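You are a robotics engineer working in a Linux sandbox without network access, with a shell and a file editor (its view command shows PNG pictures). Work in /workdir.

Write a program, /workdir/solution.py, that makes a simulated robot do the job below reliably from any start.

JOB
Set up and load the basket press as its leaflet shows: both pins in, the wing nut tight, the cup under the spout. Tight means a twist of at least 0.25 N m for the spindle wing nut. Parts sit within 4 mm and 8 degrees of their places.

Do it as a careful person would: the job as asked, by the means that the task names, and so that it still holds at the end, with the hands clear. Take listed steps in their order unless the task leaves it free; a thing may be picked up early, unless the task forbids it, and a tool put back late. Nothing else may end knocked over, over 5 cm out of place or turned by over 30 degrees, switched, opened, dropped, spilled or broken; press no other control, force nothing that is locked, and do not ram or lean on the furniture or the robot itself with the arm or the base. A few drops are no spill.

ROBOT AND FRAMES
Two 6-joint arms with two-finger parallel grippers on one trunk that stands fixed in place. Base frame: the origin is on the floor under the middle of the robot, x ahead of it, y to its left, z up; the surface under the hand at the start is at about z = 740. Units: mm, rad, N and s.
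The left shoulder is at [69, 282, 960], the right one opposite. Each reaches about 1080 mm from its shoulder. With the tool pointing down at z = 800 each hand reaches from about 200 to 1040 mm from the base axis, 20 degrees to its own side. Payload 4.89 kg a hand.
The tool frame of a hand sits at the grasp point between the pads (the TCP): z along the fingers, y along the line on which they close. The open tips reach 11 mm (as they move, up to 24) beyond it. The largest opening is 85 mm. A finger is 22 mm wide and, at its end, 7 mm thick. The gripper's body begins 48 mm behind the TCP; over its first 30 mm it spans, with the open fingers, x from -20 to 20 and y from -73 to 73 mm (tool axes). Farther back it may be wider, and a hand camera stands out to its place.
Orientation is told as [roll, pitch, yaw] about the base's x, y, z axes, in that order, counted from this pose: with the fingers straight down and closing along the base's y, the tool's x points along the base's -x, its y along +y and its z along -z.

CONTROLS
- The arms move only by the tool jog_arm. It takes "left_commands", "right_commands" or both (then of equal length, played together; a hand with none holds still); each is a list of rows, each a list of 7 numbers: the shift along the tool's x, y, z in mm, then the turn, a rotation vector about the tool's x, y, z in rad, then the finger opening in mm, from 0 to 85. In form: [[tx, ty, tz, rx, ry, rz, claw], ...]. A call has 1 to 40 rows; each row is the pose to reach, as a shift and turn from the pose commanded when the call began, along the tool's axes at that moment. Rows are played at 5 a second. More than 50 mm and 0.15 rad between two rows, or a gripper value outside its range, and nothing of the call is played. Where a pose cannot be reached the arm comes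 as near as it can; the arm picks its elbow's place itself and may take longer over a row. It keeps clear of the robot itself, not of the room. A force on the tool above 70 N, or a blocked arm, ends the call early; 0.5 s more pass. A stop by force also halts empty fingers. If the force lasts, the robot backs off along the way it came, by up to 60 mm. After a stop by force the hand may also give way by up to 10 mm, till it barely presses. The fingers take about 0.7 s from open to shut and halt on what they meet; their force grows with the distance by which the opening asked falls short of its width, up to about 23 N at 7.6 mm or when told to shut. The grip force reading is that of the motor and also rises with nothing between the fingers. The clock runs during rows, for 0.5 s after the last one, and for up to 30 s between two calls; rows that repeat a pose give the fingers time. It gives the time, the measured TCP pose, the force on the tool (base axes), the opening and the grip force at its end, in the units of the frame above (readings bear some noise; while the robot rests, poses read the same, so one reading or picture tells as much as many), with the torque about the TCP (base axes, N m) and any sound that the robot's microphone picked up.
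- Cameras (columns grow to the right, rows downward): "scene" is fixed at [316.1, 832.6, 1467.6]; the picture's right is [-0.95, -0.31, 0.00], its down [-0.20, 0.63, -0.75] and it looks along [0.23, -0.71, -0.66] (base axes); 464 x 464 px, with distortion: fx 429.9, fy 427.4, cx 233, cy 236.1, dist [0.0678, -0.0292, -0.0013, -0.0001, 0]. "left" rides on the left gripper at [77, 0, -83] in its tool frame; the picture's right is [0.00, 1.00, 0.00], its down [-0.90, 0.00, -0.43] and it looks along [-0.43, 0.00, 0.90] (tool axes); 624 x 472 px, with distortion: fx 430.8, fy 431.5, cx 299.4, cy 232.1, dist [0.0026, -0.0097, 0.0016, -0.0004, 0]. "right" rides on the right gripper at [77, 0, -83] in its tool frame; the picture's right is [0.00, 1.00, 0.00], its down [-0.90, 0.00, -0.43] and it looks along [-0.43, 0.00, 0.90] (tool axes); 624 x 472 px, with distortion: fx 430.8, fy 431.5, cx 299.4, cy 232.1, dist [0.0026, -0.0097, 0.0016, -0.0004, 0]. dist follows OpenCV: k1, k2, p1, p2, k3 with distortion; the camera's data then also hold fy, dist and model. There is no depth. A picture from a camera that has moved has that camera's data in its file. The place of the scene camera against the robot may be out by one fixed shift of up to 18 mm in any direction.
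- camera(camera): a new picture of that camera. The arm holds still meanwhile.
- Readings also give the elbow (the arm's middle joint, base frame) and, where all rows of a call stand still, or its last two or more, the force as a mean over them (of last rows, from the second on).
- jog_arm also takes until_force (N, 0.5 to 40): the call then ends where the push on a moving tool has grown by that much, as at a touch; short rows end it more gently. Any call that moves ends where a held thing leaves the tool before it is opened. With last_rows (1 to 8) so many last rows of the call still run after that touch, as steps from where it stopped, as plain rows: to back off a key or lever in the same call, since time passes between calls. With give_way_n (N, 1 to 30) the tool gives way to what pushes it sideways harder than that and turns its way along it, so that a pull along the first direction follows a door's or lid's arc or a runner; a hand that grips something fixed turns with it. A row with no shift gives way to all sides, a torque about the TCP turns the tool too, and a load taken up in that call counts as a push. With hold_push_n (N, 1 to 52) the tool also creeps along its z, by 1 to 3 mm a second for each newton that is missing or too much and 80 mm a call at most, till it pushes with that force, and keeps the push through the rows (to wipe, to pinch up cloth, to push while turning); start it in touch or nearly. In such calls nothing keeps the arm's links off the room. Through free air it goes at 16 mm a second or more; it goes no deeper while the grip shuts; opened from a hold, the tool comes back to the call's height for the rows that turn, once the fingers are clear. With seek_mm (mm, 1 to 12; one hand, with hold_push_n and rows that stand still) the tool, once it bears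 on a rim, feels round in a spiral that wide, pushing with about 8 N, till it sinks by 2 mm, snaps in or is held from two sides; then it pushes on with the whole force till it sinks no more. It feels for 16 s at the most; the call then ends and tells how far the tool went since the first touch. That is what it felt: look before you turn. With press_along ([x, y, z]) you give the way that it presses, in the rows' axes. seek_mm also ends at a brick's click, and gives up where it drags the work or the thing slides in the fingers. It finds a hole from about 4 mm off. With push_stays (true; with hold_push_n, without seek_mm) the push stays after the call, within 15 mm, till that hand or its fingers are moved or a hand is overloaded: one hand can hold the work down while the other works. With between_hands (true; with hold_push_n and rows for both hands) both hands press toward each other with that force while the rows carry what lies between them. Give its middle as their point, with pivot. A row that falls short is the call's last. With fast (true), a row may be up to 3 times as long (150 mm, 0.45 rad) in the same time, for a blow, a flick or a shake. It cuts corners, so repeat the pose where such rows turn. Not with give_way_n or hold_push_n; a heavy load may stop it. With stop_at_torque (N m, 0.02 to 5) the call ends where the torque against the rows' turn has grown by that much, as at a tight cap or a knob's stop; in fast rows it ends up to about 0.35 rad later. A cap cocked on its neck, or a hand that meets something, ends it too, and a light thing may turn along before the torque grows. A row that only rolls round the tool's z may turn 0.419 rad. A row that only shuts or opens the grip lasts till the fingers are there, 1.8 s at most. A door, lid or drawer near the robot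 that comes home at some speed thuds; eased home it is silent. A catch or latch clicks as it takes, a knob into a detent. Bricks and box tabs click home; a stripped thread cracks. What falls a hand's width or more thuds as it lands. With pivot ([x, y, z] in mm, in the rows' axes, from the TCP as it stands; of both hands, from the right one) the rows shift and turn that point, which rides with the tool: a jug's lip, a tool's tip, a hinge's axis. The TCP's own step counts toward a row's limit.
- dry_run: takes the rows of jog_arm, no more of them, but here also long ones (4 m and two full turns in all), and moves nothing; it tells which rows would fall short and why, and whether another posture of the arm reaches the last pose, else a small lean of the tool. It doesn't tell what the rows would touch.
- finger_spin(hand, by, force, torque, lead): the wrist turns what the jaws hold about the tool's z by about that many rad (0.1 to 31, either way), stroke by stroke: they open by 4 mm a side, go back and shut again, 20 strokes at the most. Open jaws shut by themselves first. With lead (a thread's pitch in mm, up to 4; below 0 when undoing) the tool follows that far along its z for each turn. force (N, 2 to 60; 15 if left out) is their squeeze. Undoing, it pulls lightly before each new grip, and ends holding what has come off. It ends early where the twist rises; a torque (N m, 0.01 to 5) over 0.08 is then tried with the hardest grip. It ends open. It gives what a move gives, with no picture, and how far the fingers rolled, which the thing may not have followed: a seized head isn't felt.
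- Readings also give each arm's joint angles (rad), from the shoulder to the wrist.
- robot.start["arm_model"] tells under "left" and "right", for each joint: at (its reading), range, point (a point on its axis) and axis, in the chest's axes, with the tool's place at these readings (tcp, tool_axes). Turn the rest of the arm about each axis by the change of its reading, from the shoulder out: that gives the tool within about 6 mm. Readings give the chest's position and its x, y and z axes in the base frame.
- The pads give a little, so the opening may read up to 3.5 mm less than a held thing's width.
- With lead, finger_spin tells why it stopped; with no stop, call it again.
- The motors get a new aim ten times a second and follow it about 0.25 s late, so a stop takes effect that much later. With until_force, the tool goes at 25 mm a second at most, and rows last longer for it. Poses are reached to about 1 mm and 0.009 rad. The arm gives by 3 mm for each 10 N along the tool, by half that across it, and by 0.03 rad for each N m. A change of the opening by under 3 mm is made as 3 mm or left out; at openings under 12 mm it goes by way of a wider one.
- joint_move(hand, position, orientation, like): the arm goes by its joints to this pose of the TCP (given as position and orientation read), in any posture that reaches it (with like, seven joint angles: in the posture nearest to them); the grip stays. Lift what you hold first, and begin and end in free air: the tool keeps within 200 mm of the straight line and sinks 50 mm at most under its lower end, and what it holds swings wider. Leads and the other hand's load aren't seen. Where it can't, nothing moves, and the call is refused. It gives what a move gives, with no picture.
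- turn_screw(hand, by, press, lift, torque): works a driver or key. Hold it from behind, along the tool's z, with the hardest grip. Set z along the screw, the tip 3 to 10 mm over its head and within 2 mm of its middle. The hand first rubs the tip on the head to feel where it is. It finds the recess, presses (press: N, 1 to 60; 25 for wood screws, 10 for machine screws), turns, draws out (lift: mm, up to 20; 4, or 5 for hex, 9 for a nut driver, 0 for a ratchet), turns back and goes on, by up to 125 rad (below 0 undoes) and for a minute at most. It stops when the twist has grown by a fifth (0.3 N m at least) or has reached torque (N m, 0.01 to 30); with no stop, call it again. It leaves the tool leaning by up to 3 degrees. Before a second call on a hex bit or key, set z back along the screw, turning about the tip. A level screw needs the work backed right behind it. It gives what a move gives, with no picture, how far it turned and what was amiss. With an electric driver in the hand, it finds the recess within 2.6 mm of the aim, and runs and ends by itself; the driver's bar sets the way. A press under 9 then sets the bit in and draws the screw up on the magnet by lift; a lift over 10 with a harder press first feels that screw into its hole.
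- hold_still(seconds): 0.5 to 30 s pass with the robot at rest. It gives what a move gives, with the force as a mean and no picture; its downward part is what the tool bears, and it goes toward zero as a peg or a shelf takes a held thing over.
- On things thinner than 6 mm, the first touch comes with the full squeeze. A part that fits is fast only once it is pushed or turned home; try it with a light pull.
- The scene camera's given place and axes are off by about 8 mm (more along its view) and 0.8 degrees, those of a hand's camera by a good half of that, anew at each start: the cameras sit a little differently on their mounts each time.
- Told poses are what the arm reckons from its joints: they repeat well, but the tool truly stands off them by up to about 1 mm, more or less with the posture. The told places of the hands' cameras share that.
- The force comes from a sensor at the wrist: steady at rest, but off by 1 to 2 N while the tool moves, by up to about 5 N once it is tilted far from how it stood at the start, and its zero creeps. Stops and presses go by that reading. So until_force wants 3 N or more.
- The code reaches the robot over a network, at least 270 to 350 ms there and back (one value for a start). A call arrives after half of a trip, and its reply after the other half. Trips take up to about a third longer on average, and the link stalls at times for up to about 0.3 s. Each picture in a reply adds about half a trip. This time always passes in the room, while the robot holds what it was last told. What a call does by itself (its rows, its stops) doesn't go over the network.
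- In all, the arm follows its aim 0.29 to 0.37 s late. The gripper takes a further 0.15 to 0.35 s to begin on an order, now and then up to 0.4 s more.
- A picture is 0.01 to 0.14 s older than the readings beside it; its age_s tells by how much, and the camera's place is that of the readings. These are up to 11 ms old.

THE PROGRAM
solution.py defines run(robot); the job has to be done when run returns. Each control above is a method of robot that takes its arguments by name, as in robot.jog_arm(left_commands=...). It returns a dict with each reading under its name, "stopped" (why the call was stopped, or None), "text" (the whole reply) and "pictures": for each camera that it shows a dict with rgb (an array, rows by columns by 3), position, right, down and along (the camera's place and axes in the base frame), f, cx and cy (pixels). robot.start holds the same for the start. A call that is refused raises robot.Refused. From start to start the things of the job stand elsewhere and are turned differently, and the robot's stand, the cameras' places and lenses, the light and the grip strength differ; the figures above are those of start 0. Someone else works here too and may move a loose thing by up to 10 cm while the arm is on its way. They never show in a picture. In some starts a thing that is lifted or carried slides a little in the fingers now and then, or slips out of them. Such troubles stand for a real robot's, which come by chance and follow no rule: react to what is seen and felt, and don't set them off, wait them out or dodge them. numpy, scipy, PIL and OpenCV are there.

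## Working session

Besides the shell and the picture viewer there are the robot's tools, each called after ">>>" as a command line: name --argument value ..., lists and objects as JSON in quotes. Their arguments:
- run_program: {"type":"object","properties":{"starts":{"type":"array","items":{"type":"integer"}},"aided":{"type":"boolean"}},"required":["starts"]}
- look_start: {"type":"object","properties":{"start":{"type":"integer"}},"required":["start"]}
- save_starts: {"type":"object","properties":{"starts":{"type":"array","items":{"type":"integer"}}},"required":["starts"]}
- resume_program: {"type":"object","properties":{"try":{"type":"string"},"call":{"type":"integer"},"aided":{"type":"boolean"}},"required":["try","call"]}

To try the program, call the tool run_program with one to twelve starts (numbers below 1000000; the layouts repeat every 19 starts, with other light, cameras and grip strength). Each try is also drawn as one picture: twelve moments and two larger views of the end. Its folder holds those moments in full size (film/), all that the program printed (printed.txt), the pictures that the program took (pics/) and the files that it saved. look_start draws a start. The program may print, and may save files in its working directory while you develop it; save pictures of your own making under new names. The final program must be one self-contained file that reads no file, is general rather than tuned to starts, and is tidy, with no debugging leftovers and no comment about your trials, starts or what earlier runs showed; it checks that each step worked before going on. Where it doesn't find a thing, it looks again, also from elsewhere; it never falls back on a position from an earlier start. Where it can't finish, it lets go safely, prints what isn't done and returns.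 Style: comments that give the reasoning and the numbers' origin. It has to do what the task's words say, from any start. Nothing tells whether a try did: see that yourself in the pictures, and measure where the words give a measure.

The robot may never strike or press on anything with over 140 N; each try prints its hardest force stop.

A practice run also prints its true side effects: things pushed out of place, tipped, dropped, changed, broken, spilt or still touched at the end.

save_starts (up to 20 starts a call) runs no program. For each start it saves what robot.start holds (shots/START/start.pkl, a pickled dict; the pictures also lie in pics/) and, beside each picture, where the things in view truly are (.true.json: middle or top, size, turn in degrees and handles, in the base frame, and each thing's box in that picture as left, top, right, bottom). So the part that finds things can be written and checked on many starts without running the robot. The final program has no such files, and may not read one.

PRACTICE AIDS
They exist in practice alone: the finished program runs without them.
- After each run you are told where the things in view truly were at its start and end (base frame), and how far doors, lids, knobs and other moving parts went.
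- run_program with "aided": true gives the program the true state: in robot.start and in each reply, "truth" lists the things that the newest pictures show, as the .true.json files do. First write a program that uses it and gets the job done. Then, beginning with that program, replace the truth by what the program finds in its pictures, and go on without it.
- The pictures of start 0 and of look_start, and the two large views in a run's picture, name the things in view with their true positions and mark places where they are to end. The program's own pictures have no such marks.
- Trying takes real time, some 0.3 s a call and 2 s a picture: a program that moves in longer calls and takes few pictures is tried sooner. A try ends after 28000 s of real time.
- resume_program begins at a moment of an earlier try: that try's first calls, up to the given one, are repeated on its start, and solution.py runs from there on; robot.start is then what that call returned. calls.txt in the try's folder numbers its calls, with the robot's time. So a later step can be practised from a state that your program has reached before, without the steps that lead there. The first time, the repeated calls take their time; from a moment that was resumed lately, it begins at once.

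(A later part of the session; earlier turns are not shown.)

```bash
cd /workdir; cat src/h_plan.py src/i_job.py
```

```text
# --------------------------------------------------------------------------------------
# Planning: where each part goes, the ways to hold it, and the choice among them.
# --------------------------------------------------------------------------------------
HOVER = 85.0  # from this far behind a grasp, the part lies in the middle of the hand's picture
LEANS = np.radians([0, 12, -12, 24, -24, 36, -36, 48, -48])


class Grasp:
    """A way to hold a part: the tool's pose in the part's frame, and the width between the pads."""

    def __init__(self, tool, width, play, cost):
        self.tool, self.width, self.cost = tool, width, cost
        self.opening = min(WIDE, width + 2 * play)  # on the way to the part
        self.release = min(WIDE, width + 7)


def pinches(spot, heading, width, bite, cost=0.0, leans=LEANS, play=6.0, rest=np.eye(4)):
    """Grasps from above that close on a spot along a level line, leaning about that line.

    The pads' lowest corner ends bite mm under the spot; a leaning pad meets the spot near that
    corner. Spot and heading are those of the part as it rests.
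    """
    grasps = []
    for lean in leans:
        aside = 9.6 * np.sin(lean)
        depth = (bite - (11 - abs(aside)) * abs(np.sin(lean))) / np.cos(lean)
        tool = (inv(rest) @ flat(*spot, heading - np.pi / 2) @ TOOL_DOWN @ pose(turn=(0, lean, 0))
                @ pose((aside, 0, depth - tip_reach(width))))
        grasps += [Grasp(tool @ flat(yaw=flip), width, play, cost + 1.5 * lean ** 2) for flip in (0, np.pi)]
    return grasps


# A half is held by its wall, at a gap between two staves, so that each pad lies on both.
HALF_GRASPS = [grasp for k in range(-3, 4) for bite, cost in ((12, 0), (6, 0.5))
               for grasp in pinches((*turned(np.array([56.3, 0]), k * np.pi / 10), HALF_HEIGHT - 9), k * np.pi / 10,
                                    7.5, bite, cost + 0.06 * k * k, LEANS[:7], play=7)]
GRASPS = {
    BLACK_HALF: HALF_GRASPS,
    SILVER_HALF: HALF_GRASPS,
    # Bags and boards are held across, beside the notch, where the inner finger clears the spindle.
    MASH_BAG: [grasp for y in (-26, -22, 22, 26)
               for grasp in pinches((24.5, y, BAG_HEIGHT - 12), 0, 46, 9, 0.1 * (abs(y) - 22), play=8)],
    HALF_MOON: [grasp for y in (-26, -22, 22, 26)
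                for grasp in pinches((25, y, 8), 0, 48, 6, 0.1 * (abs(y) - 22))],
    PRESS_BLOCK: pinches((0, 0, 15), 0, 73.4, 7) + [
        grasp for x in (-24, 0, 24) for grasp in pinches((x, 0, 16), np.pi / 2, 21.4, 8, 0.3 + abs(x) / 50)],
    THRUST_PLATE: [grasp for k in range(12) for grasp in pinches((0, 0, 16), k * np.pi / 12, 32, 5.5)],
    WING_NUT: pinches((0, 0, 13), np.pi / 2, 28.4, 8) + pinches((0, 0, 14), 0, 59.2, 7, 0.5),
    MUST_CUP: [grasp for k in range(12) for grasp in pinches((0, 0, 30), k * np.pi / 12, 47, 8)],
    # A pin lies flat and has to stand: the hand leans by about 45 degrees for either.
    BASKET_PIN: pinches((10, 0, 7), np.pi / 2, 14, 5.5, leans=np.radians([0, 15, -15, 30, -30, 38, -38, 45, -45, 54, -54]),
                        rest=BASKET_PIN.rest),
}


class Place:
    """Where a part belongs, in the press's frame.

    drop: the fingers do not fit into the basket beside this part, so they let go at its rim.
    entry: the part comes down that far from its place and then moves in.
    """

    def __init__(self, name, kind, T, drop=False, entry=(0, 0, 0)):
        self.name, self.kind, self.pose, self.drop, self.entry = name, kind, T, drop, np.array(entry, float)
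        count = 24 if kind is BASKET_PIN or kind is WING_NUT else kind.repeats or 12
        self.variants = [T @ flat(yaw=2 * np.pi * k / count) for k in range(count)]
        self.thing = None


BOARD_LEVEL = FLOOR + BAG_HEIGHT
BLOCK_LEVEL = BOARD_LEVEL + BOARD_HEIGHT
PLATE_LEVEL = BLOCK_LEVEL + BLOCK_HEIGHT
NUT_LEVEL = PLATE_LEVEL + PLATE_HEIGHT


def leaflet():
    """The leaflet's steps in their order. The back of the press is its side away from the spout."""
    sides = (("back", 0), ("front", np.pi))
    return [
        Place("black-hooped half", BLACK_HALF, flat(z=FLOOR)),
        Place("silver-hooped half", SILVER_HALF, flat(z=FLOOR, yaw=np.pi)),
        *(Place(f"{name} pin", BASKET_PIN, flat(0, y, FLOOR + SILVER_LUG_TOP))
          for name, y in (("first", -POST_Y), ("second", POST_Y))),
        *(Place(f"{name} mash bag", MASH_BAG, flat(z=FLOOR, yaw=yaw), drop=True) for name, yaw in sides),
        *(Place(f"{name} board", HALF_MOON, flat(z=BOARD_LEVEL, yaw=yaw), drop=True) for name, yaw in sides),
        *(Place(f"{name} block", PRESS_BLOCK, flat(0, y, BLOCK_LEVEL)) for name, y in (("first", 20), ("second", -20))),
        Place("thrust plate", THRUST_PLATE, flat(z=PLATE_LEVEL)),
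        Place("wing nut", WING_NUT, flat(z=SPINDLE_TOP - 4)),
        # The spout overhangs the cup's rim by 9 mm.
        Place("cup", MUST_CUP, flat(CUP_X, 0, BASE_TOP), entry=(-15, 0, 2))]


def tightness(room):
    """What a clearance costs: nothing from 8 mm on, and under 1 mm it will not do."""
    return np.inf if room < 1 else max(0.0, 8 - room) ** 2 / 16


def strain(arm, T):
    """What a posture costs: a nearly straight elbow or a wrist near its end leaves no way to correct."""
    joints = arm.kinematics.solve(T, slack=0.12)
    if joints is None:
        return np.inf
    return 2 * max(0.0, 0.7 - joints[2]) + max(0.0, abs(joints[5]) - 2.4) + max(0.0, abs(joints[4] - np.pi / 2) - 0.7)


def taking_cost(arm, thing, grasp):
    """The cost of taking a thing where it lies."""
    tool = thing.pose @ grasp.tool
    cost = strain(arm, tool)
    for T, opening, ignore in ((tool, grasp.opening, ()), (tool, grasp.width, (thing,)),
                               (tool @ flat(z=-25), grasp.opening, ()), (tool @ flat(z=-55), grasp.opening, ()),
                               (tool @ flat(z=-HOVER), WIDE, ()), (shifted(tool, 40 * UP), grasp.width, (thing,)),
                               (shifted(tool, 100 * UP), grasp.width, (thing,))):
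        if cost < np.inf:
            cost += tightness(arm.room(T, opening, ignore) + 3 * (T is not tool))
    return cost


def release_pose(world, place, target, hold, width):
    """The pose at which a part is let go that lies at hold in the tool's frame."""
    if place is None or not place.drop:
        return target
    tips = apply(target @ inv(hold), gripper_balls(round(width))[:, :3])[:, 2].min()
    return shifted(target, max(0.0, world.press.pose[2, 3] + RIM + 1.5 - tips) * UP)


def giving_cost(arm, thing, grasp, target, place=None):
    """The cost of bringing a thing down to a pose, in the press or on the table."""
    world = arm.world
    tool = release_pose(world, place, target, inv(grasp.tool), grasp.width) @ grasp.tool
    ignore = [thing]
    if place and place.drop:
        ignore += [other for other in world.things if other.place and other.kind in (BLACK_HALF, SILVER_HALF)]
    rise = max(60.0, world.press.pose[2, 3] + SPINDLE_TOP + 20 - target[2, 3]) if place else 100.0
    cost = strain(arm, tool) + 0.03 * (tool[2, 3] - (target @ grasp.tool)[2, 3])
    for height in (0, 25, rise):
        if cost < np.inf:
            cost += tightness(arm.room(shifted(tool, height * UP), grasp.release, ignore) + 3 * (height > 0))
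    return cost


def cheapest(options, bound=np.inf):
    """The (cost, choice) that costs least, of (least cost, choice, function that gives the rest)."""
    best = (bound, None)
    for least, choice, rest in sorted(options, key=lambda option: option[0]):
        if least < best[0]:
            best = min(best, (least + rest(), choice), key=lambda pair: pair[0])
    return best


def direct_move(arms, thing, targets, place=None):
    """The cheapest (cost, (arm, grasp, target)) that brings a thing to one of the targets in one go."""
    def options():
        for arm, grasp in itertools.product(arms, GRASPS[thing.kind]):
            if strain(arm, thing.pose @ grasp.tool) < np.inf:
                taking = functools.lru_cache(functools.partial(taking_cost, arm, thing, grasp))
                for target in targets:
                    def rest(taking=taking, arm=arm, grasp=grasp, target=target):
                        return taking() + (giving_cost(arm, thing, grasp, target, place) if taking() < np.inf else 0)

                    yield grasp.cost, (arm, grasp, target), rest

    return cheapest(options())


def way_round(arms, thing, targets, place, spots):
    """The cheapest (cost, (arm, grasp, pose)) that lays a thing where a direct move can follow."""
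    holds = list(itertools.product(arms, GRASPS[thing.kind]))

    def usable(cost_of):
        costs = [(grasp.cost + cost_of(arm, grasp), arm, grasp) for arm, grasp in holds]
        return sorted((entry for entry in costs if entry[0] < np.inf), key=lambda entry: entry[0])

    firsts = usable(lambda arm, grasp: taking_cost(arm, thing, grasp))
    seconds = usable(lambda arm, grasp: min(giving_cost(arm, thing, grasp, T, place) for T in targets))
    best, start = (np.inf, None), thing.pose
    for T in spots if firsts and seconds else ():
        thing.pose = T
        first = cheapest((cost, (arm, grasp, T), functools.partial(giving_cost, arm, thing, grasp, T))
                         for cost, arm, grasp in firsts)
        if first[1]:
            second = cheapest((cost, arm, functools.partial(taking_cost, arm, thing, grasp)) for cost, arm, grasp in seconds)
            best = min(best, (first[0] + second[0], first[1]), key=lambda pair: pair[0])
        if best[0] < firsts[0][0] + seconds[0][0] + 1.5:
            break
    thing.pose = start
    return best


# --------------------------------------------------------------------------------------
# Knowing the table: a survey with both hand cameras, and a fresh look before each grasp.
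# --------------------------------------------------------------------------------------
TABLE = 740.0
AREA = np.array([(250, -700), (1200, 700)])  # all that the arms can reach of the table
STOCK = {SILVER_HALF: 1, BLACK_HALF: 1, MASH_BAG: 2, HALF_MOON: 2, THRUST_PLATE: 1, WING_NUT: 1,
         MUST_CUP: 1, BASKET_PIN: 2, PIN_HOLDER: 1, PRESS_BLOCK: 2}
FOUND = 0.3  # the least quality of a find; true ones have 0.35 to 0.8


class Bench:
    """The two arms, and what they know of the table."""

    def __init__(self, robot):
        self.world = World(TABLE)
        self.arms = [Arm(robot, side, self.world) for side in ("left", "right")]
        self.arms[0].other, self.arms[1].other = self.arms[::-1]
        self.floor_plan = None

    def park(self, arm):
        aside = flat(340, arm.outward * 600, self.world.table + 400) @ TOOL_DOWN
        if gap(arm.tool, aside)[0] > 20:
            arm.travel(aside, WIDE)

    def visit(self, arm, T):
        """The view from a tool pose, in a list that is empty if the arm cannot get there."""
        try:
            self.park(arm.other)
            arm.travel(T, WIDE)
        except Trouble:
            return []
        return [arm.look()]

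    def sweep_table(self, shift=0.0):
        """Views of the whole table from above; the hand turns between them, for the calibration."""
        views = []
        for arm in self.arms:
            for x, y, heading, slant in ((400, 450, 0.2, 0), (420, 130, -0.9, 0), (670, 110, 0.6, 0.1), (950, 120, -0.5, 0.5),
                                         (900, 450, 0.1, 0.4), (640, 520, 1.2, 0.2)):
                target = (x + shift, arm.outward * (y - shift), self.world.table)
                views += self.visit(arm, arm.aimed(target, 490, arm.outward * heading + shift / 100, slant))
        return views

    def look_round(self, arm, target, distance, count):
        """Views of a point from as different sides as the arm can reach."""
        def apart(A, B):
            return np.dot(gap(A @ arm.mount, B @ arm.mount), (1, 60))

        easels = [(thing.shape, thing.pose) for thing in self.world.things if thing.shape is EASEL]
        options = [arm.aimed(target, distance, heading, slant)
                   for heading in np.arange(12) * np.pi / 6 for slant in (-0.5, -0.15, 0.2, 0.55)]
        options = [T for T in options if arm.room(T, WIDE) > 20 and not any(
            shape.hides(apply(inv(U), [target]), (inv(U) @ T @ arm.mount)[:3, 3])[0] for shape, U in easels)]
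        views, visited = [], []
        while options and len(views) < count:
            ranks = [-min(apart(T, U) for U in visited) if visited else apart(T, arm.tool) for T in options]
            visited.append(options.pop(int(np.argmin(ranks))))
            views += self.visit(arm, visited[-1])
        return views

    def nearer_arm(self, point):
        return min(self.arms, key=lambda arm: np.linalg.norm(point - arm.kinematics.base))

    def survey(self):
        """Find the press, set the cameras right on it, then find the easels and the parts."""
        world, views = self.world, []
        for shift in (0, 90, -70):
            views += self.sweep_table(shift)
            learn_wood(views, world.table)
            guesses = Chart(views, *AREA, world.table).matches(THE_PRESS)[:1]
            if guesses:
                press = fit(PRESS, guesses[0], views, (5, 5, 0.01, 1e-5, 1e-5, 0.04))[0]
                press, support = calibrate(press, views, (10, 8, 6, 5, 4, 3, 3))
                if support > 0.5:
                    break
        else:
            raise Trouble("the press was not found")
        world.press = Thing(PRESS, press)
        world.things = [world.press]
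        while len(world.things) < 5:
            T = Chart(views, *(AREA + ((0, -300), (100, 300))), world.table, world.bulk([world.press])).easel()
            if T is None:
                break
            world.things.append(Thing(EASEL, T, margin=3.0))
        world.unseen = HALF_HEIGHT + 10  # no loose part is taller
        for arm in self.arms[::-1]:
            views += self.look_round(arm, apply(press, (-25, 0, 60)), 320, 4)
        world.press.pose = calibrate(press, views, (8, 6, 5, 4, 3, 3, 2, 2))[0]
        world.table = world.press.pose[2, 3]
        self.floor_plan = self.take_stock(views, *AREA).bare()
        world.unseen = 0.0

    def take_stock(self, views, low, high, kinds=STOCK):
        """Add the missing parts that these views show between two corners."""
        world = self.world
        chart = Chart(views, low, high, world.table, [(thing.shape, thing.pose) for thing in world.things if thing.shape is EASEL])
        for kind in kinds:
            missing = STOCK[kind] - sum(thing.kind is kind for thing in world.things)
            if missing:
                world.things += [Thing(kind.shape, T, kind) for quality, T in chart.find(kind, world.bulk())[:missing]
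                                 if quality > FOUND]
        return chart

    def search(self, kind, near=None):
        """Look for a part: round the point where it was, then over the whole table."""
        world, before = self.world, len(self.world.things)
        world.unseen = HALF_HEIGHT + 10
        try:
            if near is not None:
                spot = np.array([*near[:2], world.table])
                self.take_stock(self.look_round(self.nearer_arm(spot), spot, 400, 3), spot - 220, spot + 220, [kind])
            for shift in (60, -50):
                if len(world.things) == before:
                    self.take_stock(self.sweep_table(shift), *AREA, [kind])
        finally:
            world.unseen = 0.0
        if len(world.things) == before:
            raise Trouble(f"a {kind.name} was not found")

    def see_again(self, thing, views):
        """Fit a loose thing anew. If it is no longer there, search for it and raise Trouble."""
        kind, world = thing.kind, self.world
        axes = thing.pose @ inv(kind.rest)
        axes[:3, 3] = thing.middle
        # Only two views tell whether it lies flat or with one end on something.
        spread = (3, 3, 2, 1e-5, 0.08, 0.1) if kind is BASKET_PIN and len(views) > 1 else (3, 3, 0.3, 1e-5, 1e-5, 0.08)
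        T, support = fit(thing.shape, thing.pose, views, spread, world.bulk([thing]), axes)
        if support * kind.likeness([T], views, [view.open_pixels() for view in views])[0] ** 0.5 > FOUND:
            thing.pose = T
            return
        world.things.remove(thing)
        self.search(kind, thing.middle)
        raise Trouble(f"the {kind.name} was not where it had been")

    def free_spots(self, thing):
        """Poses on bare table, clear of all else, in which a thing can be laid down; near ones first."""
        places, room = (array[::10, ::10] for array in self.floor_plan)
        places = places[room > thing.shape.radius + 10]
        middle = np.array([520, 0, self.world.table])  # both arms reach well here
        order = np.argsort(np.linalg.norm(places - middle, axis=1) + 0.3 * np.linalg.norm(places - thing.middle, axis=1))
        clear = [place for place in places[order] if FAR <= self.world.clearance(
            np.array([(*place + 20 * UP, thing.shape.radius)]), [thing], table=False)]
        rest = thing.kind.rest
        centred = shifted(rest, -apply(rest, thing.shape.middle) * (1, 1, 0))
        return [flat(*place, yaw) @ centred for place in clear[:12] for yaw in np.arange(8) * np.pi / 4]


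# --------------------------------------------------------------------------------------
# The job: take each part, bring it to its place, and see that it sits there.
# --------------------------------------------------------------------------------------
class Job(Bench):
    def __init__(self, robot):
        super().__init__(robot)
        self.places = leaflet()

    def choose(self, place):
        """The thing for a place, and the move that brings it there or onto the way there."""
        world = self.world
        loose = [thing for thing in world.things if thing.kind is place.kind and thing.place in (None, place)]
        if not loose:
            self.search(place.kind)
            return self.choose(place)
        loose = [thing for thing in loose if thing.place] or loose
        targets = [world.press.pose @ variant for variant in place.variants]
        (cost, move), thing = min(((direct_move(self.arms, thing, targets, place), thing) for thing in loose),
                                  key=lambda pair: pair[0][0])
        if cost < 5:
            return thing, move, True
        (detour, step), other = min(((way_round(self.arms, thing, targets, place, self.free_spots(thing)), thing)
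                                     for thing in loose), key=lambda pair: pair[0][0])
        if detour + 0.5 < cost:
            return other, step, False
        if move is None:
            raise Trouble(f"no grasp brings the {place.name} to its place")
        return thing, move, True

    def take(self, arm, thing, grasp):
        self.park(arm.other)
        arm.travel(thing.pose @ grasp.tool @ flat(z=-HOVER), WIDE)
        self.see_again(thing, [arm.look()])
        if taking_cost(arm, thing, grasp) == np.inf:
            raise Trouble(f"the {thing.kind.name} needs another grasp")
        tool = thing.pose @ grasp.tool
        arm.line(tool @ flat(z=-55), opening=grasp.opening)
        arm.settle(tool @ flat(z=-55))
        touched = arm.line(tool @ flat(z=-6), step=5, until_force=6) or arm.line(tool, step=2, until_force=6)
        if touched and gap(arm.tool, tool)[0] > 2.5:
            arm.line(tool @ flat(z=-HOVER))
            raise Trouble(f"the fingers met something on the way to the {thing.kind.name}")
        arm.grip(0)
        if not grasp.width - 5 < arm.opening < grasp.width + 4:
            arm.grip(grasp.opening)
            arm.line(tool @ flat(z=-HOVER))
            raise Trouble(f"the {thing.kind.name} is not between the pads")
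        arm.held, arm.hold, arm.grasp = thing, inv(arm.tool) @ thing.pose, grasp
        thing.place = None
        arm.line(shifted(arm.tool, 12 * UP), step=4)
        arm.line(shifted(arm.tool, 88 * UP), step=20)

    def see_hold(self, arm):
        """Take a picture and fit the held thing in it, for it may have slid; returns the view."""
        thing, view = arm.held, arm.look()
        pads = arm.tool @ flat(z=tip_reach(arm.opening) - 8)
        for spread in ((1.5, 0.7, 1.5, 0.01, 0.05, 0.03), (5, 0.7, 6, 0.02, 0.25, 0.05)):
            T, support = fit(thing.shape, thing.pose, [view], spread, axes=pads)
            if support > 0.35:
                arm.hold, thing.pose = inv(arm.tool) @ T, T
                return view
        raise Trouble(f"the {thing.kind.name} does not lie in the fingers as it should")

    def see_press(self, views):
        """The press as these views have it: this takes out what the arm is off by in this posture."""
        press = self.world.press
        T, support = fit(PRESS, press.pose, views, (0.8, 0.8, 0.4, 1e-5, 1e-5, 0.002), self.world.bulk([press]))
        return T if support > 0.4 else press.pose

    def let_go(self, arm, rise=70):
        arm.held = None
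        arm.grip(arm.grasp.release)
        arm.line(shifted(arm.tool, 20 * UP), step=7)
        arm.line(shifted(arm.tool, (rise - 20) * UP))

    def touch_down(self, arm, tool):
        """Lower the held thing till it stands; returns how much higher than planned that was."""
        arm.line(shifted(tool, 3 * UP), step=3, until_force=4) or arm.line(shifted(tool, -4 * UP), step=1, until_force=3)
        return arm.tool[2, 3] - tool[2, 3]

    def lay_down(self, arm, target):
        arm.travel(shifted(target, 100 * UP) @ inv(arm.hold))
        self.see_hold(arm)
        arm.line(shifted(target, 15 * UP) @ inv(arm.hold), step=15)
        self.touch_down(arm, target @ inv(arm.hold))
        self.let_go(arm)

    def set_in(self, arm, place, target):
        """Bring the held thing to its place and let go of it there."""
        world, thing = self.world, arm.held
        variant = inv(world.press.pose) @ target

        def tool_at(press, height, entry=0):
            T = release_pose(world, place, press @ shifted(variant, entry * place.entry), arm.hold, arm.grasp.width)
            return shifted(T, height * UP) @ inv(arm.hold)

        bottom = apply(tool_at(world.press.pose, 0) @ arm.hold, thing.shape.points)[:, 2].min() - world.table
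        above = SPINDLE_TOP + 18 - bottom
        arm.travel(tool_at(world.press.pose, above, 1))
        press = self.see_press([self.see_hold(arm)])
        near = above - 12 if place.kind in (THRUST_PLATE, WING_NUT) else max(8, RIM + 6 - bottom) if place.drop else 8
        if place.kind is BASKET_PIN:
            near = PIN_SHAFT + 5
        arm.line(tool_at(press, above, 1))
        if near + 15 < above:
            arm.line(tool_at(press, near + 15, 1), step=5, until_force=5)
        if arm.stopped or arm.line(tool_at(press, near, 1), step=3, until_force=5):
            arm.line(tool_at(press, above, 1))
            raise Trouble(f"the {place.name} met something on its way down")
        press = self.see_press([self.see_hold(arm)])
        arm.settle(tool_at(press, near, 1), 0.15)
        if place.entry.any():
            arm.line(tool_at(press, 0, 1), step=3, until_force=4)
            arm.line(tool_at(press, place.entry[2]), step=3, until_force=4)
        if place.kind is WING_NUT:
            self.screw_on(arm, place, tool_at(press, 0))
            return
        if place.drop:
            arm.line(tool_at(press, 0), step=2, until_force=4)
        else:
            high = self.touch_down(arm, tool_at(press, 0))
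        thing.pose, thing.place, place.thing = press @ variant, place, thing
        arm.held = None
        self.let_go(arm, max(70, above))

    def check(self, arm, place):
        """Look at a part in its place; returns how far it is off, in mm and rad."""
        world, thing = self.world, place.thing
        views = self.look_round(arm, apply(world.press.pose, (0, 0, 120)) * 0.5 + 0.5 * thing.middle, 240, 2)
        press = self.see_press(views)
        T, support = fit(thing.shape, thing.pose, views, (2, 2, 2, 0.02, 0.02, 0.06), world.bulk([thing]))
        thing.pose = world.press.pose @ inv(press) @ T
        return support, inv(place.pose) @ inv(press) @ T

    def fill(self, place):
        for _ in range(8):
            try:
                thing, (arm, grasp, target), direct = self.choose(place)
                self.take(arm, thing, grasp)
                if not direct:
                    self.lay_down(arm, target)
                    continue
                self.set_in(arm, place, target)
                self.check(arm, place)
                return
            except Trouble as trouble:
                print(f"{place.name}: {trouble}")
                if any(arm.held for arm in self.arms):
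                    raise
        raise Trouble(f"the {place.name} is not in its place")


def run(robot):
    job = Job(robot)
    job.survey()
    for place in job.places:
        job.fill(place)
```

```bash
cd /workdir; cat dev/wrap.py dev/build.py dev/L.py dev/t9.py dev/montage.py dev/fake.py
```

```text
# ---------------- development wrapper (never part of the final file) ----------------
import pickle, time as _time, traceback, base64, zlib, os
np.set_printoptions(precision=2, suppress=True, linewidth=200)
LOG = []; TRUTH = {}; STATE = dict(calls=0, clock=0)
class Spy:
    def __init__(s, r): s.r = r; s.start = r.start; s.Refused = r.Refused
    def __getattr__(s, name):
        def call(**k):
            rep = getattr(s.r, name)(**k); STATE['calls'] += 1
            STATE['clock'] = rep.get('clock', STATE['clock'])
            if rep.get('truth') is not None and name == 'camera': TRUTH['now'] = rep['truth']
            LOG.append((name, k, {a: b for a, b in rep.items() if a != 'text' or rep.get('stopped')}))
            if name != 'camera':
                side = 'left' if 'left_commands' in k or k.get('hand') == 'left' else 'right'
                snd = [l for l in rep['text'].splitlines() if 'sound' in l.lower() or 'heard' in l.lower()]
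                if rep['stopped'] or snd or VERBOSE:
                    say('   ', name, side, len(k.get(side + '_commands', ())), {a: b for a, b in k.items() if 'commands' not in a}, np.array(rep[side + '_position']), 'F', np.array(rep[side + '_force']), 'T', np.array(rep[side + '_wrist_torque']), 'op', rep[side + '_opening'], rep[side + '_grasp_force'], (rep['stopped'] or '')[:70], *snd)
            return rep
        return call
def say(*a): print(f"[{STATE['calls']} {STATE['clock']:.0f}s]", *a)
def brief(T): return f"{T[:3,3]} {np.degrees(turn_of(T))}"
NAMES = {id(k.shape): k.name for k in STOCK}; NAMES[id(PRESS)] = 'press'; NAMES[id(EASEL)] = 'easel'
FITS = []; QUIET = [False]
_fit = fit
def fit(shape, guess, views, spread, others=(), axes=None):
    T, s = _fit(shape, guess, views, spread, others, axes)
    if not QUIET[0]:
        say('  fit', NAMES.get(id(shape)), f'{len(views)}v sup {s:.2f} moved', apply(T, shape.middle) - apply(guess, shape.middle), np.degrees(turn_of(T @ inv(guess))))
        v = views[0]; im = np.clip(v.image, 0, 255).astype(np.uint8)[..., ::-1].copy()
        pts = apply(T, shape.points[shape.seen_from(apply(inv(T), v.eye))]); pts = pts[v.shows(pts, others)]
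        for p in np.rint(v.project(pts)).astype(int): im[p[1], p[0]] = (0, 255, 0)
        cv2.imwrite(f"fit_{STATE['calls']:03d}_{len(FITS):03d}_{NAMES.get(id(shape),'x').split()[-1]}.png", im); FITS.append(1)
    return T, s
def quiet(cls, name):
    f = getattr(cls, name)
    def g(*a, **k):
        old = QUIET[0]; QUIET[0] = True
        try: return f(*a, **k)
        finally: QUIET[0] = old
    setattr(cls, name, g)
quiet(Bench, 'survey'); quiet(Chart, 'find')
_calibrate = calibrate
def calibrate(press, views, reaches):
    P, s = _calibrate(press, views, reaches)
    say('calibrate', len(views), f'sup {s:.2f}', brief(P), [(l.offset[:3, 3], turn_of(l.offset) * 100) for l in dict.fromkeys(v.lens for v in views)])
    return P, s
_find = Chart.find
def find(self, kind, others):
    r = _find(self, kind, others); say('  find', kind.name, [(round(q, 2), apply(T, kind.shape.middle).round()) for q, T in r[:3]]); return r
Chart.find = find
def traced(cls, name, show):
    f = getattr(cls, name, None)
    if f is None: return
    def g(*a, **k):
        t = _time.process_time(); r = f(*a, **k); say(name, show(a, r), f'({_time.process_time()-t:.1f}s)'); return r
    setattr(cls, name, g)
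traced(Job, 'choose', lambda a, r: f"{a[1].name}: at {r[0].middle.round()} {r[1][0].side} w{r[1][1].width} cost {r[1][1].cost:.2f} lean {np.degrees(np.arccos(-(r[0].pose@r[1][1].tool)[2,2])):.0f} G {brief(r[1][1].tool)} direct {r[2]}")
traced(Job, 'take', lambda a, r: f"opening {a[1].opening} squeeze {a[1].squeeze} force {a[1].force}")
traced(Job, 'touch_down', lambda a, r: f"{r:.2f} force {a[1].force}")
traced(Job, 'check', lambda a, r: f"{a[2].name} " + (f"sup {r[0]:.2f} {brief(r[1])}" if isinstance(r, tuple) else str(r)))
traced(Bench, 'survey', lambda a, r: [(t.middle.round(), round(np.degrees(yaw_of(t.pose @ inv(EASEL_REST))))) for t in a[0].world.things if t.shape is EASEL])
def dump_state(job):
    kinds = list(STOCK); w = job.world
    return dict(table=w.table, things=[(kinds.index(t.kind) if t.kind else 'P' if t.shape is PRESS else 'E', t.pose, t.margin, job.places.index(t.place) if t.place else None) for t in w.things],
                lens=[(a.lens.offset, a.lens.wood, a.mount) for a in job.arms], plan=[x.astype(np.float32) for x in job.floor_plan], calls=STATE['calls'], start={k: v for k, v in job.arms[0].robot.start.items() if k in ('arm_model', 'chest position', 'chest axes')})
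def load_state(job, S):
    kinds = list(STOCK); w = job.world; w.table = S['table']; w.unseen = 0; w.things = []
    for k, T, m, p in S['things']:
        t = Thing(PRESS if k == 'P' else EASEL if k == 'E' else kinds[k].shape, T, None if isinstance(k, str) else kinds[k], m)
        if p is not None: t.place = job.places[p]; job.places[p].thing = t
        w.things.append(t)
    w.press = w.things[0]; job.floor_plan = S['plan']; STATE['calls'] = S['calls']
    for a, (o, wood, mount) in zip(job.arms, S['lens']): a.lens.offset, a.lens.wood, a.mount = o, wood, mount
_run = run
def run(robot):
    robot = Spy(robot); t0 = _time.time()
    class Stop(BaseException): pass
    _fill, _survey = Job.fill, Job.survey
    def fill(job, place, *a):
        k = job.places.index(place)
        if k < FIRST: return
        if k > LAST: raise Stop
        for arm in job.arms:  # a call with readings, to resume from
            pass
        job.arms[0].send([job.arms[0].tool])
        pickle.dump(dump_state(job), open(f'state{k}.pkl', 'wb')); say('=====', k, place.name, f'real {_time.time()-t0:.0f}s')
        return _fill(job, place, *a)
    Job.fill = fill
    if RESUME:
        S = pickle.loads(zlib.decompress(base64.b64decode(RESUME)))
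        pic = dict(rgb=np.zeros((8, 8, 3)), f=1, cx=0, cy=0, right=(1, 0, 0), down=(0, 1, 0), along=(0, 0, 1), position=(0, 0, 0))
        robot.start = {**robot.start, **S['start'], 'pictures': dict(left=pic, right=pic)}
        Job.survey = lambda job: load_state(job, S)
    try: _run(robot)
    except Stop: pass
    except Exception: print(traceback.format_exc()[-1500:])
    finally:
        say(f'end, real {_time.time()-t0:.0f}s cpu {_time.process_time():.0f}s')
        if KEEP: pickle.dump((robot.start, LOG), open('log.pkl', 'wb'))
import sys,glob,base64,zlib,argparse,os
p=argparse.ArgumentParser(); p.add_argument('--last',type=int,default=99); p.add_argument('--resume'); p.add_argument('--first',type=int,default=0)
p.add_argument('--verbose',action='store_true'); p.add_argument('--final',action='store_true'); p.add_argument('--nolog',action='store_true'); p.add_argument('--extra'); a=p.parse_args()
s=''.join(open(f).read() for f in sorted(glob.glob('/workdir/src/[a-z]_*.py')))
if not a.final:
    R=''
    if a.resume:
        import pickle
        b=open(f'/workdir/runs/{a.resume}/state{a.first}.pkl','rb').read(); R=base64.b64encode(zlib.compress(b)).decode(); print('resume at call',pickle.loads(b)['calls'])
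    s+=f'\n\nFIRST={a.first}; LAST={a.last}; VERBOSE={a.verbose}; KEEP={not a.nolog}\nRESUME={R!r}\n'+open('/workdir/dev/wrap.py').read()
    if a.extra: s+=open(a.extra).read()
compile(s,'solution.py','exec'); open('/workdir/solution.py','w').write(s)
# load the sources into one namespace, plus helpers for offline work
import pickle,glob,json,sys,time
for _f in sorted(glob.glob('/workdir/src/[a-z]_*.py')): exec(compile(open(_f).read(),_f,'exec'))
np.set_printoptions(precision=2,suppress=True,linewidth=170)
def load_survey(n):
    L=pickle.load(open(f'/workdir/dev/surv/{n}.pkl','rb'))
    lens={s:Lens() for s in('left','right','scene')}
    views=[View(l['pic'],lens[l['side']],[(FINGER,l['tool']@T) for T in finger_poses(85)] if 'tool' in l else []) for l in L]
    truth={}
    for f in glob.glob(f'/workdir/shots/{n}/pics/*.true.json'):
        for t in json.load(open(f))['things']: truth[(t['name'],tuple(t['centre']))]=t
    for l in L:
        for t in l['truth'] or []: truth[(t['name'],tuple(t['centre']))]=t
    return views,lens,list(truth.values())
def draw(view,items,scale=1):
    im=cv2.resize(np.clip(view.image,0,255).astype(np.uint8)[...,::-1],None,fx=scale,fy=scale,interpolation=cv2.INTER_CUBIC).copy()
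    for shape,T in items:
        idx=shape.seen_from(apply(inv(T),view.eye))
        for p in view.project(apply(T,shape.points[idx])):
            if abs(p).max()<5000: cv2.circle(im,tuple(np.rint((p+.5)*scale-.5).astype(int).tolist()),0 if scale<2 else 1,(0,255,0),-1)
    return im
def tile(ims,cols,out='/workdir/view/a.png',scale=1):
    h=max(i.shape[0] for i in ims); w=max(i.shape[1] for i in ims)
    M=np.zeros((-(-len(ims)//cols)*h,cols*w,3),np.uint8)
    for k,i in enumerate(ims): r,c=divmod(k,cols); M[r*h:r*h+i.shape[0],c*w:c*w+i.shape[1]]=i
    if scale!=1: M=cv2.resize(M,None,fx=scale,fy=scale,interpolation=cv2.INTER_AREA)
    cv2.imwrite(out,M)
def calibrated_survey(n):
    views,lens,truth=load_survey(n)
    P,offs=pickle.load(open('/workdir/dev/surv/cal.pkl','rb'))[n]
    for k in lens: lens[k].offset=offs[k]
    return views,lens,truth,P
def true_pose(t):
    x,y,z=t['centre']; a=np.radians(t['yaw']); n=t['name']
    if 'half' in n and 'board' not in n: return flat(x,y,740,a+np.pi/2)@flat(-26)
    if 'bag' in n: return flat(x,y,740,a+np.pi/2)@flat(-25.5)
    if 'board' in n: return flat(x,y,740,a+np.pi/2)@flat(-25.5)
    if n=='press block': return flat(x,y,740,a-np.pi/2)
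    if n=='basket pin': return flat(x,y,z,a-np.pi/2)@pose(turn=(0,np.pi/2,0))@flat(z=7)
    return flat(x,y,740,a)
exec(open('/workdir/dev/L.py').read())
KS={'silver-hooped basket half':SILVER_HALF,'black-hooped basket half':BLACK_HALF,
'mash bag':MASH_BAG,'half-moon board':HALF_MOON,'thrust plate':THRUST_PLATE,
'spindle wing nut':WING_NUT,'must cup':MUST_CUP,'basket pin':BASKET_PIN,'pin block':PIN_HOLDER,'press block':PRESS_BLOCK}
class R: pass
def make(n):
    views,lens,truth,P=calibrated_survey(n); P[2,3]=740
    r=R(); r.start=pickle.load(open(f'/workdir/shots/{n}/start.pkl','rb'))
    w=World(740.); w.unseen=0; w.press=Thing(PRESS,P); w.things=[w.press]
    for t in truth:
        if 'leaflet' in t['name']: w.things.append(Thing(EASEL,flat(*t['centre'][:2],740,np.radians(t['yaw']+90))@EASEL_REST,margin=3))
        elif t['name'] in KS:
            T=true_pose(t)
            if t['name']=='basket pin': T[2,3]=747
            w.things.append(Thing(KS[t['name']].shape,T,KS[t['name']]))
    arms=[Arm(r,s,w) for s in('left','right')]; arms[0].other,arms[1].other=arms[1],arms[0]
    return w,arms
if __name__=='__main__':
  for n in map(int,sys.argv[1:]):
    w,arms=make(n); P=w.press.pose; line=f'{n}:'; t0=time.time()
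    for pl in leaflet():
        c=[(direct_move(arms,t,[P@v for v in pl.variants],pl),t) for t in w.things if t.kind is pl.kind and not t.place]
        (cost,ch),t=min(c,key=lambda x:x[0][0])
        t.place=pl
        if ch:
            lean=np.degrees(np.arccos(-(t.pose@ch[1].tool)[2,2]))
            line+=f" {pl.name.split()[-1][:3]}:{ch[0].side[0]}{cost:.1f}/{lean:.0f}"
        else: line+=f" {pl.name.split()[-1].upper()}:NONE"
        t.pose=ch[2] if ch else P@pl.pose
    print(line,round(time.time()-t0),flush=True)
import sys, cv2, numpy as np
def montage(files, cols, out, scale=1.0, labels=True):
    ims=[cv2.imread(f) for f in files]
    h=max(i.shape[0] for i in ims); w=max(i.shape[1] for i in ims)
    rows=(len(ims)+cols-1)//cols
    M=np.zeros((rows*h,cols*w,3),np.uint8)
    for k,i in enumerate(ims):
        r,c=divmod(k,cols)
        M[r*h:r*h+i.shape[0],c*w:c*w+i.shape[1]]=i
        if labels: cv2.putText(M,files[k][-28:],(c*w+3,r*h+14),cv2.FONT_HERSHEY_SIMPLEX,0.45,(0,255,0),1)
    if scale!=1: M=cv2.resize(M,None,fx=scale,fy=scale,interpolation=cv2.INTER_AREA if scale<1 else cv2.INTER_CUBIC)
    cv2.imwrite(out,M)
if __name__=='__main__':
    montage(sys.argv[4:],int(sys.argv[2]),sys.argv[1],float(sys.argv[3]))
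# a kinematic stand-in for the robot, to catch plain mistakes before a run
import pickle,sys,numpy as np,runpy
from scipy.spatial.transform import Rotation as Rot
G=runpy.run_path('/workdir/solution.py')
class Fake:
    Refused=RuntimeError
    def __init__(s,n):
        s.start=pickle.load(open(f'/workdir/shots/{n}/start.pkl','rb')); s.r=dict(s.start)
        w=G['World'](740); s.a={k:G['Arm'](s,k,w) for k in('left','right')}; s.rows=0
    def jog_arm(s,**k):
        for side in s.a:
            if side+'_commands' in k:
                a=s.a[side]; prev=np.eye(4); rows=k[side+'_commands']; assert len(rows)<=40
                for r in rows:
                    D=G['pose'](r[:3],r[3:6]); d,an=G['gap'](prev,D); assert d<=50 and an<=0.15,(d,an); prev=D; s.rows+=1
                a.tool=a.tool@D; q=a.kinematics.solve(a.tool,0)
                s.r[side+'_position']=a.tool[:3,3]; s.r[side+'_orientation']=Rot.from_matrix((a.tool@G['TOOL_DOWN'])[:3,:3]).as_euler('xyz'); s.r[side+'_joint angles']=np.insert(q,2,0)
                print(side,len(rows),a.tool[:3,3].round(),q.round(2))
        return s.r
    def camera(s,camera): return s.start
G['run'](Fake(int(sys.argv[1])))
```

```bash
cd /workdir; python dev/montage.py view/a.png 3 0.8 runs/009_start0/fit_049*.png runs/009_start0/fit_060_001*.png runs/009_start0/fit_064_003*.png runs/009_start0/fit_077_006*.png runs/009_start0/fit_080*.png runs/009_start0/fit_091_008*.png; ls runs/009_start0/film shots/0 shots/0/pics; python - <<'E'
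import pickle
s,L=pickle.load(open('/workdir/runs/009_start0/log.pkl','rb'))
print(L[88][2]['text']); print(L[68][2]['text'])
E
```

```text
runs/009_start0/film:
00_0s.png
01_15s.png
02_36s.png
03_51s.png
04_66s.png
05_81s.png
06_104s.png
07_150s.png
08_168s.png
09_189s.png
10_224s.png
11_244s.png

shots/0:
pics
start.pkl

shots/0/pics:
000_left.json
000_left.png
000_left.true.json
000_right.json
000_right.png
000_right.true.json
000_scene.json
000_scene.png
000_scene.true.json
clock: 238.7
left_position: [582.5, 270.1, 923.2]
left_orientation: [-0.007, 0.63, 1.796]
left_force: [-1.1, 1.2, -0.2]
left_wrist_torque: [-0.11, -0.13, 0.06]
left_opening: 0.0
left_grasp_force: 18.2
left_joint angles: [-0.255, 0.178, 0.0, 2.11, 2.278, 0.941, 1.541]
left_elbow: [134.9, 432.1, 1378.0]
right_position: [339.2, -598.6, 1143.0]
right_orientation: [-0.004, 0.005, -0.002]
right_force: [-0.1, -0.4, -0.1]
right_wrist_torque: [0.07, 0.01, -0.01]
right_opening: 85.1
right_grasp_force: 0.1
right_joint angles: [-0.981, -0.452, 0.0, 1.913, 1.461, 1.578, -0.979]
right_elbow: [-37.8, -262.1, 1342.0]
left joints allow a turn about the tool's z of: [4.538, -1.396]
chest position: [-0.0, -0.1, 960.1]
chest axes: [[1.0, 0.0, 0.0], [0.0, 1.0, 0.0], [0.0, 0.0, 1.0]]
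stopped in row 5 (left hand): the held thing left the tool; the commanded pose is now the measured one
clock: 196.8
left_position: [691.1, 69.5, 889.5]
left_orientation: [0.019, 0.63, -1.244]
left_force: [0.7, 0.0, 0.0]
left_wrist_torque: [0.02, 0.1, 0.07]
left_opening: 7.0
left_grasp_force: 23.1
left_joint angles: [0.464, 0.949, 0.0, 0.82, 1.306, 2.014, -0.681]
left_elbow: [365.8, 258.9, 1206.9]
right_position: [339.2, -598.6, 1143.0]
right_orientation: [-0.004, 0.005, -0.002]
right_force: [0.0, -0.3, -1.0]
right_wrist_torque: [0.06, 0.02, -0.02]
right_opening: 85.1
right_grasp_force: 0.1
right_joint angles: [-0.981, -0.452, 0.0, 1.913, 1.461, 1.578, -0.979]
right_elbow: [-37.8, -262.1, 1342.0]
left joints allow a turn about the tool's z of: [2.269, -3.665]
chest position: [-0.0, -0.1, 960.1]
chest axes: [[1.0, 0.0, 0.0], [0.0, 1.0, 0.0], [0.0, 0.0, 1.0]]
stopped in row 6 (left hand): the force on the tool changed by as much as was asked; the commanded pose now lies on the row's line, as far along as the tool got
```

View /workdir/view/a.png

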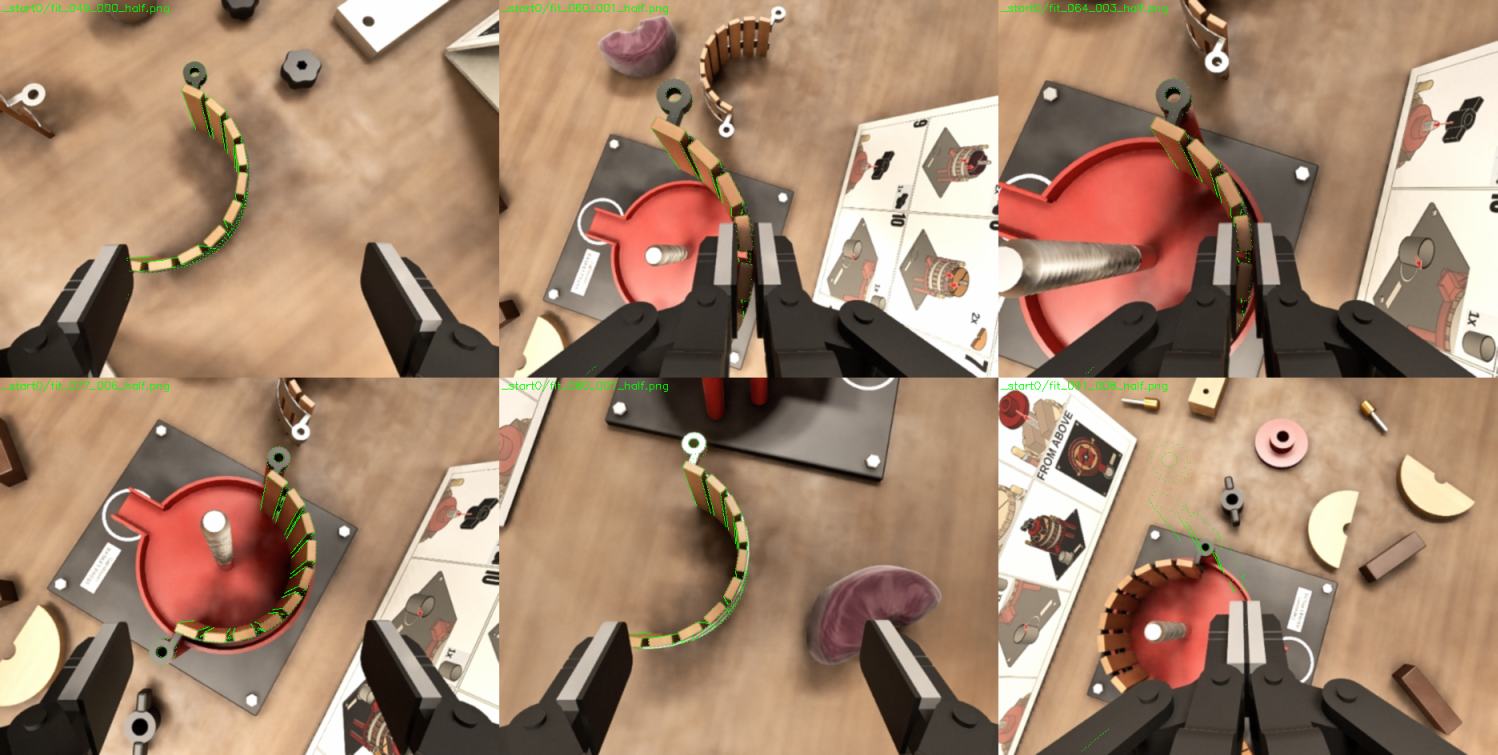

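View /workdir/runs/009_start0/film.png

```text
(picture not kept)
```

```bash
cd /workdir; python - <<'E'
import pickle,json
s,L=pickle.load(open('/workdir/runs/009_start0/log.pkl','rb'))
for t in s['truth']: print({k:v for k,v in t.items() if k not in('box',)})
print([k for k in L[88][2]])
print(L[88][2].get('truth') is None)
E
tail -5 runs/009_start0/calls.txt | cut -c1-300
```

```text
{'name': 'black-hooped basket half', 'centre': [758.0, 398.0, 776.0], 'size': [170.0, 68.0, 72.0], 'yaw': -54.0, 'tilt': 0, 'foot_top_z': [740.0, 812.0]}
{'name': 'silver-hooped basket half', 'centre': [613.0, 275.0, 776.0], 'size': [170.0, 68.0, 72.0], 'yaw': 85.0, 'tilt': 0, 'foot_top_z': [740.0, 812.0]}
{'name': 'basket pin', 'centre': [798.0, -198.0, 747.0], 'size': [14.0, 14.0, 50.0], 'yaw': -80.0, 'tilt': 90, 'foot_top_z': [740.0, 754.0]}
{'name': 'mash bag', 'centre': [494.0, 274.0, 766.0], 'size': [100.0, 49.0, 52.0], 'yaw': -139.0, 'tilt': 0, 'foot_top_z': [740.0, 792.0]}
{'name': 'half-moon board', 'centre': [517.0, -110.0, 747.0], 'size': [101.0, 50.0, 14.0], 'yaw': -90.0, 'tilt': 0, 'foot_top_z': [740.0, 754.0]}
{'name': 'press block', 'centre': [364.0, 52.0, 753.0], 'size': [22.0, 74.0, 26.0], 'yaw': 55.0, 'tilt': 0, 'foot_top_z': [740.0, 766.0]}
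{'name': 'basket pin', 'centre': [496.0, -271.0, 747.0], 'size': [14.0, 14.0, 50.0], 'yaw': 52.0, 'tilt': 90, 'foot_top_z': [740.0, 754.0]}
{'name': 'mash bag', 'centre': [405.0, 446.0, 766.0], 'size': [100.0, 49.0, 52.0], 'yaw': 180.0, 'tilt': 0, 'foot_top_z': [740.0, 792.0]}
{'name': 'half-moon board', 'centre': [409.0, -186.0, 747.0], 'size': [101.0, 50.0, 14.0], 'yaw': -22.0, 'tilt': 0, 'foot_top_z': [740.0, 754.0]}
{'name': 'press block', 'centre': [436.0, -92.0, 753.0], 'size': [22.0, 74.0, 26.0], 'yaw': 141.0, 'tilt': 0, 'foot_top_z': [740.0, 766.0]}
{'name': 'thrust plate', 'centre': [603.0, -199.0, 751.0], 'size': [68.0, 65.0, 22.0], 'yaw': -15.0, 'tilt': 0, 'foot_top_z': [740.0, 762.0]}
{'name': 'must cup', 'centre': [576.0, 452.0, 761.0], 'size': [48.0, 48.0, 42.0], 'yaw': 137.0, 'tilt': 0, 'foot_top_z': [740.0, 782.0]}
{'name': 'spindle wing nut', 'centre': [638.0, -101.0, 752.0], 'size': [60.0, 28.0, 24.0], 'yaw': -62.0, 'tilt': 0, 'foot_top_z': [740.0, 764.0]}
['stopped', 'text', 'clock', 'left_position', 'left_orientation', 'left_force', 'left_wrist_torque', 'left_opening', 'left_grasp_force', 'left_joint angles', 'left_elbow', 'right_position', 'right_orientation', 'right_force', 'right_wrist_torque', 'right_opening', 'right_grasp_force', 'right_joint angles', 'right_elbow', "left joints allow a turn about the tool's z of", 'chest position', 'chest axes', 'stopped in row 5 (left hand)', 'truth', 'pictures']
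False
87 235.0 s jog_arm
88 236.8 s jog_arm
89 238.7 s jog_arm
90 242.9 s jog_arm
91 243.3 s camera
```

```bash
cd /workdir; python - <<'E'
import cv2,pickle
im=cv2.imread('runs/009_start0/film/11_244s.png'); print(im.shape)
a=cv2.resize(im[180:380,130:330],None,fx=4,fy=4,interpolation=cv2.INTER_CUBIC)
im=cv2.imread('runs/009_start0/film/10_224s.png')
b=cv2.resize(im[180:380,130:330],None,fx=4,fy=4,interpolation=cv2.INTER_CUBIC)
cv2.imwrite('view/a.png',cv2.hconcat([b,a]))
s,L=pickle.load(open('/workdir/runs/009_start0/log.pkl','rb'))
for k in (79,87,88,89,90):
  print(k,[(t['name'],t['centre'],t['yaw'],t['tilt'],t['size']) for t in L[k][2]['truth'] if 'hooped' in t['name']])
E
```

```text
(400, 640, 3)
79 [('black-hooped basket half', [661.0, 60.0, 842.0], -90.0, 0, [170.0, 68.0, 72.0]), ('silver-hooped basket half', [613.0, 275.0, 776.0], 85.0, 0, [170.0, 68.0, 72.0])]
87 [('black-hooped basket half', [661.0, 60.0, 842.0], -90.0, 0, [170.0, 68.0, 72.0]), ('silver-hooped basket half', [613.0, 276.0, 788.0], 86.0, 1, [170.0, 68.0, 72.0])]
88 [('black-hooped basket half', [661.0, 60.0, 842.0], -90.0, 0, [170.0, 68.0, 72.0]), ('silver-hooped basket half', [539.0, 213.0, 777.0], 129.0, 87, [170.0, 68.0, 72.0])]
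89 [('black-hooped basket half', [661.0, 60.0, 842.0], -90.0, 0, [170.0, 68.0, 72.0]), ('silver-hooped basket half', [539.0, 213.0, 776.0], 129.0, 88, [170.0, 68.0, 72.0])]
90 [('black-hooped basket half', [661.0, 60.0, 842.0], -90.0, 0, [170.0, 68.0, 72.0]), ('silver-hooped basket half', [539.0, 213.0, 776.0], 129.0, 88, [170.0, 68.0, 72.0])]
```

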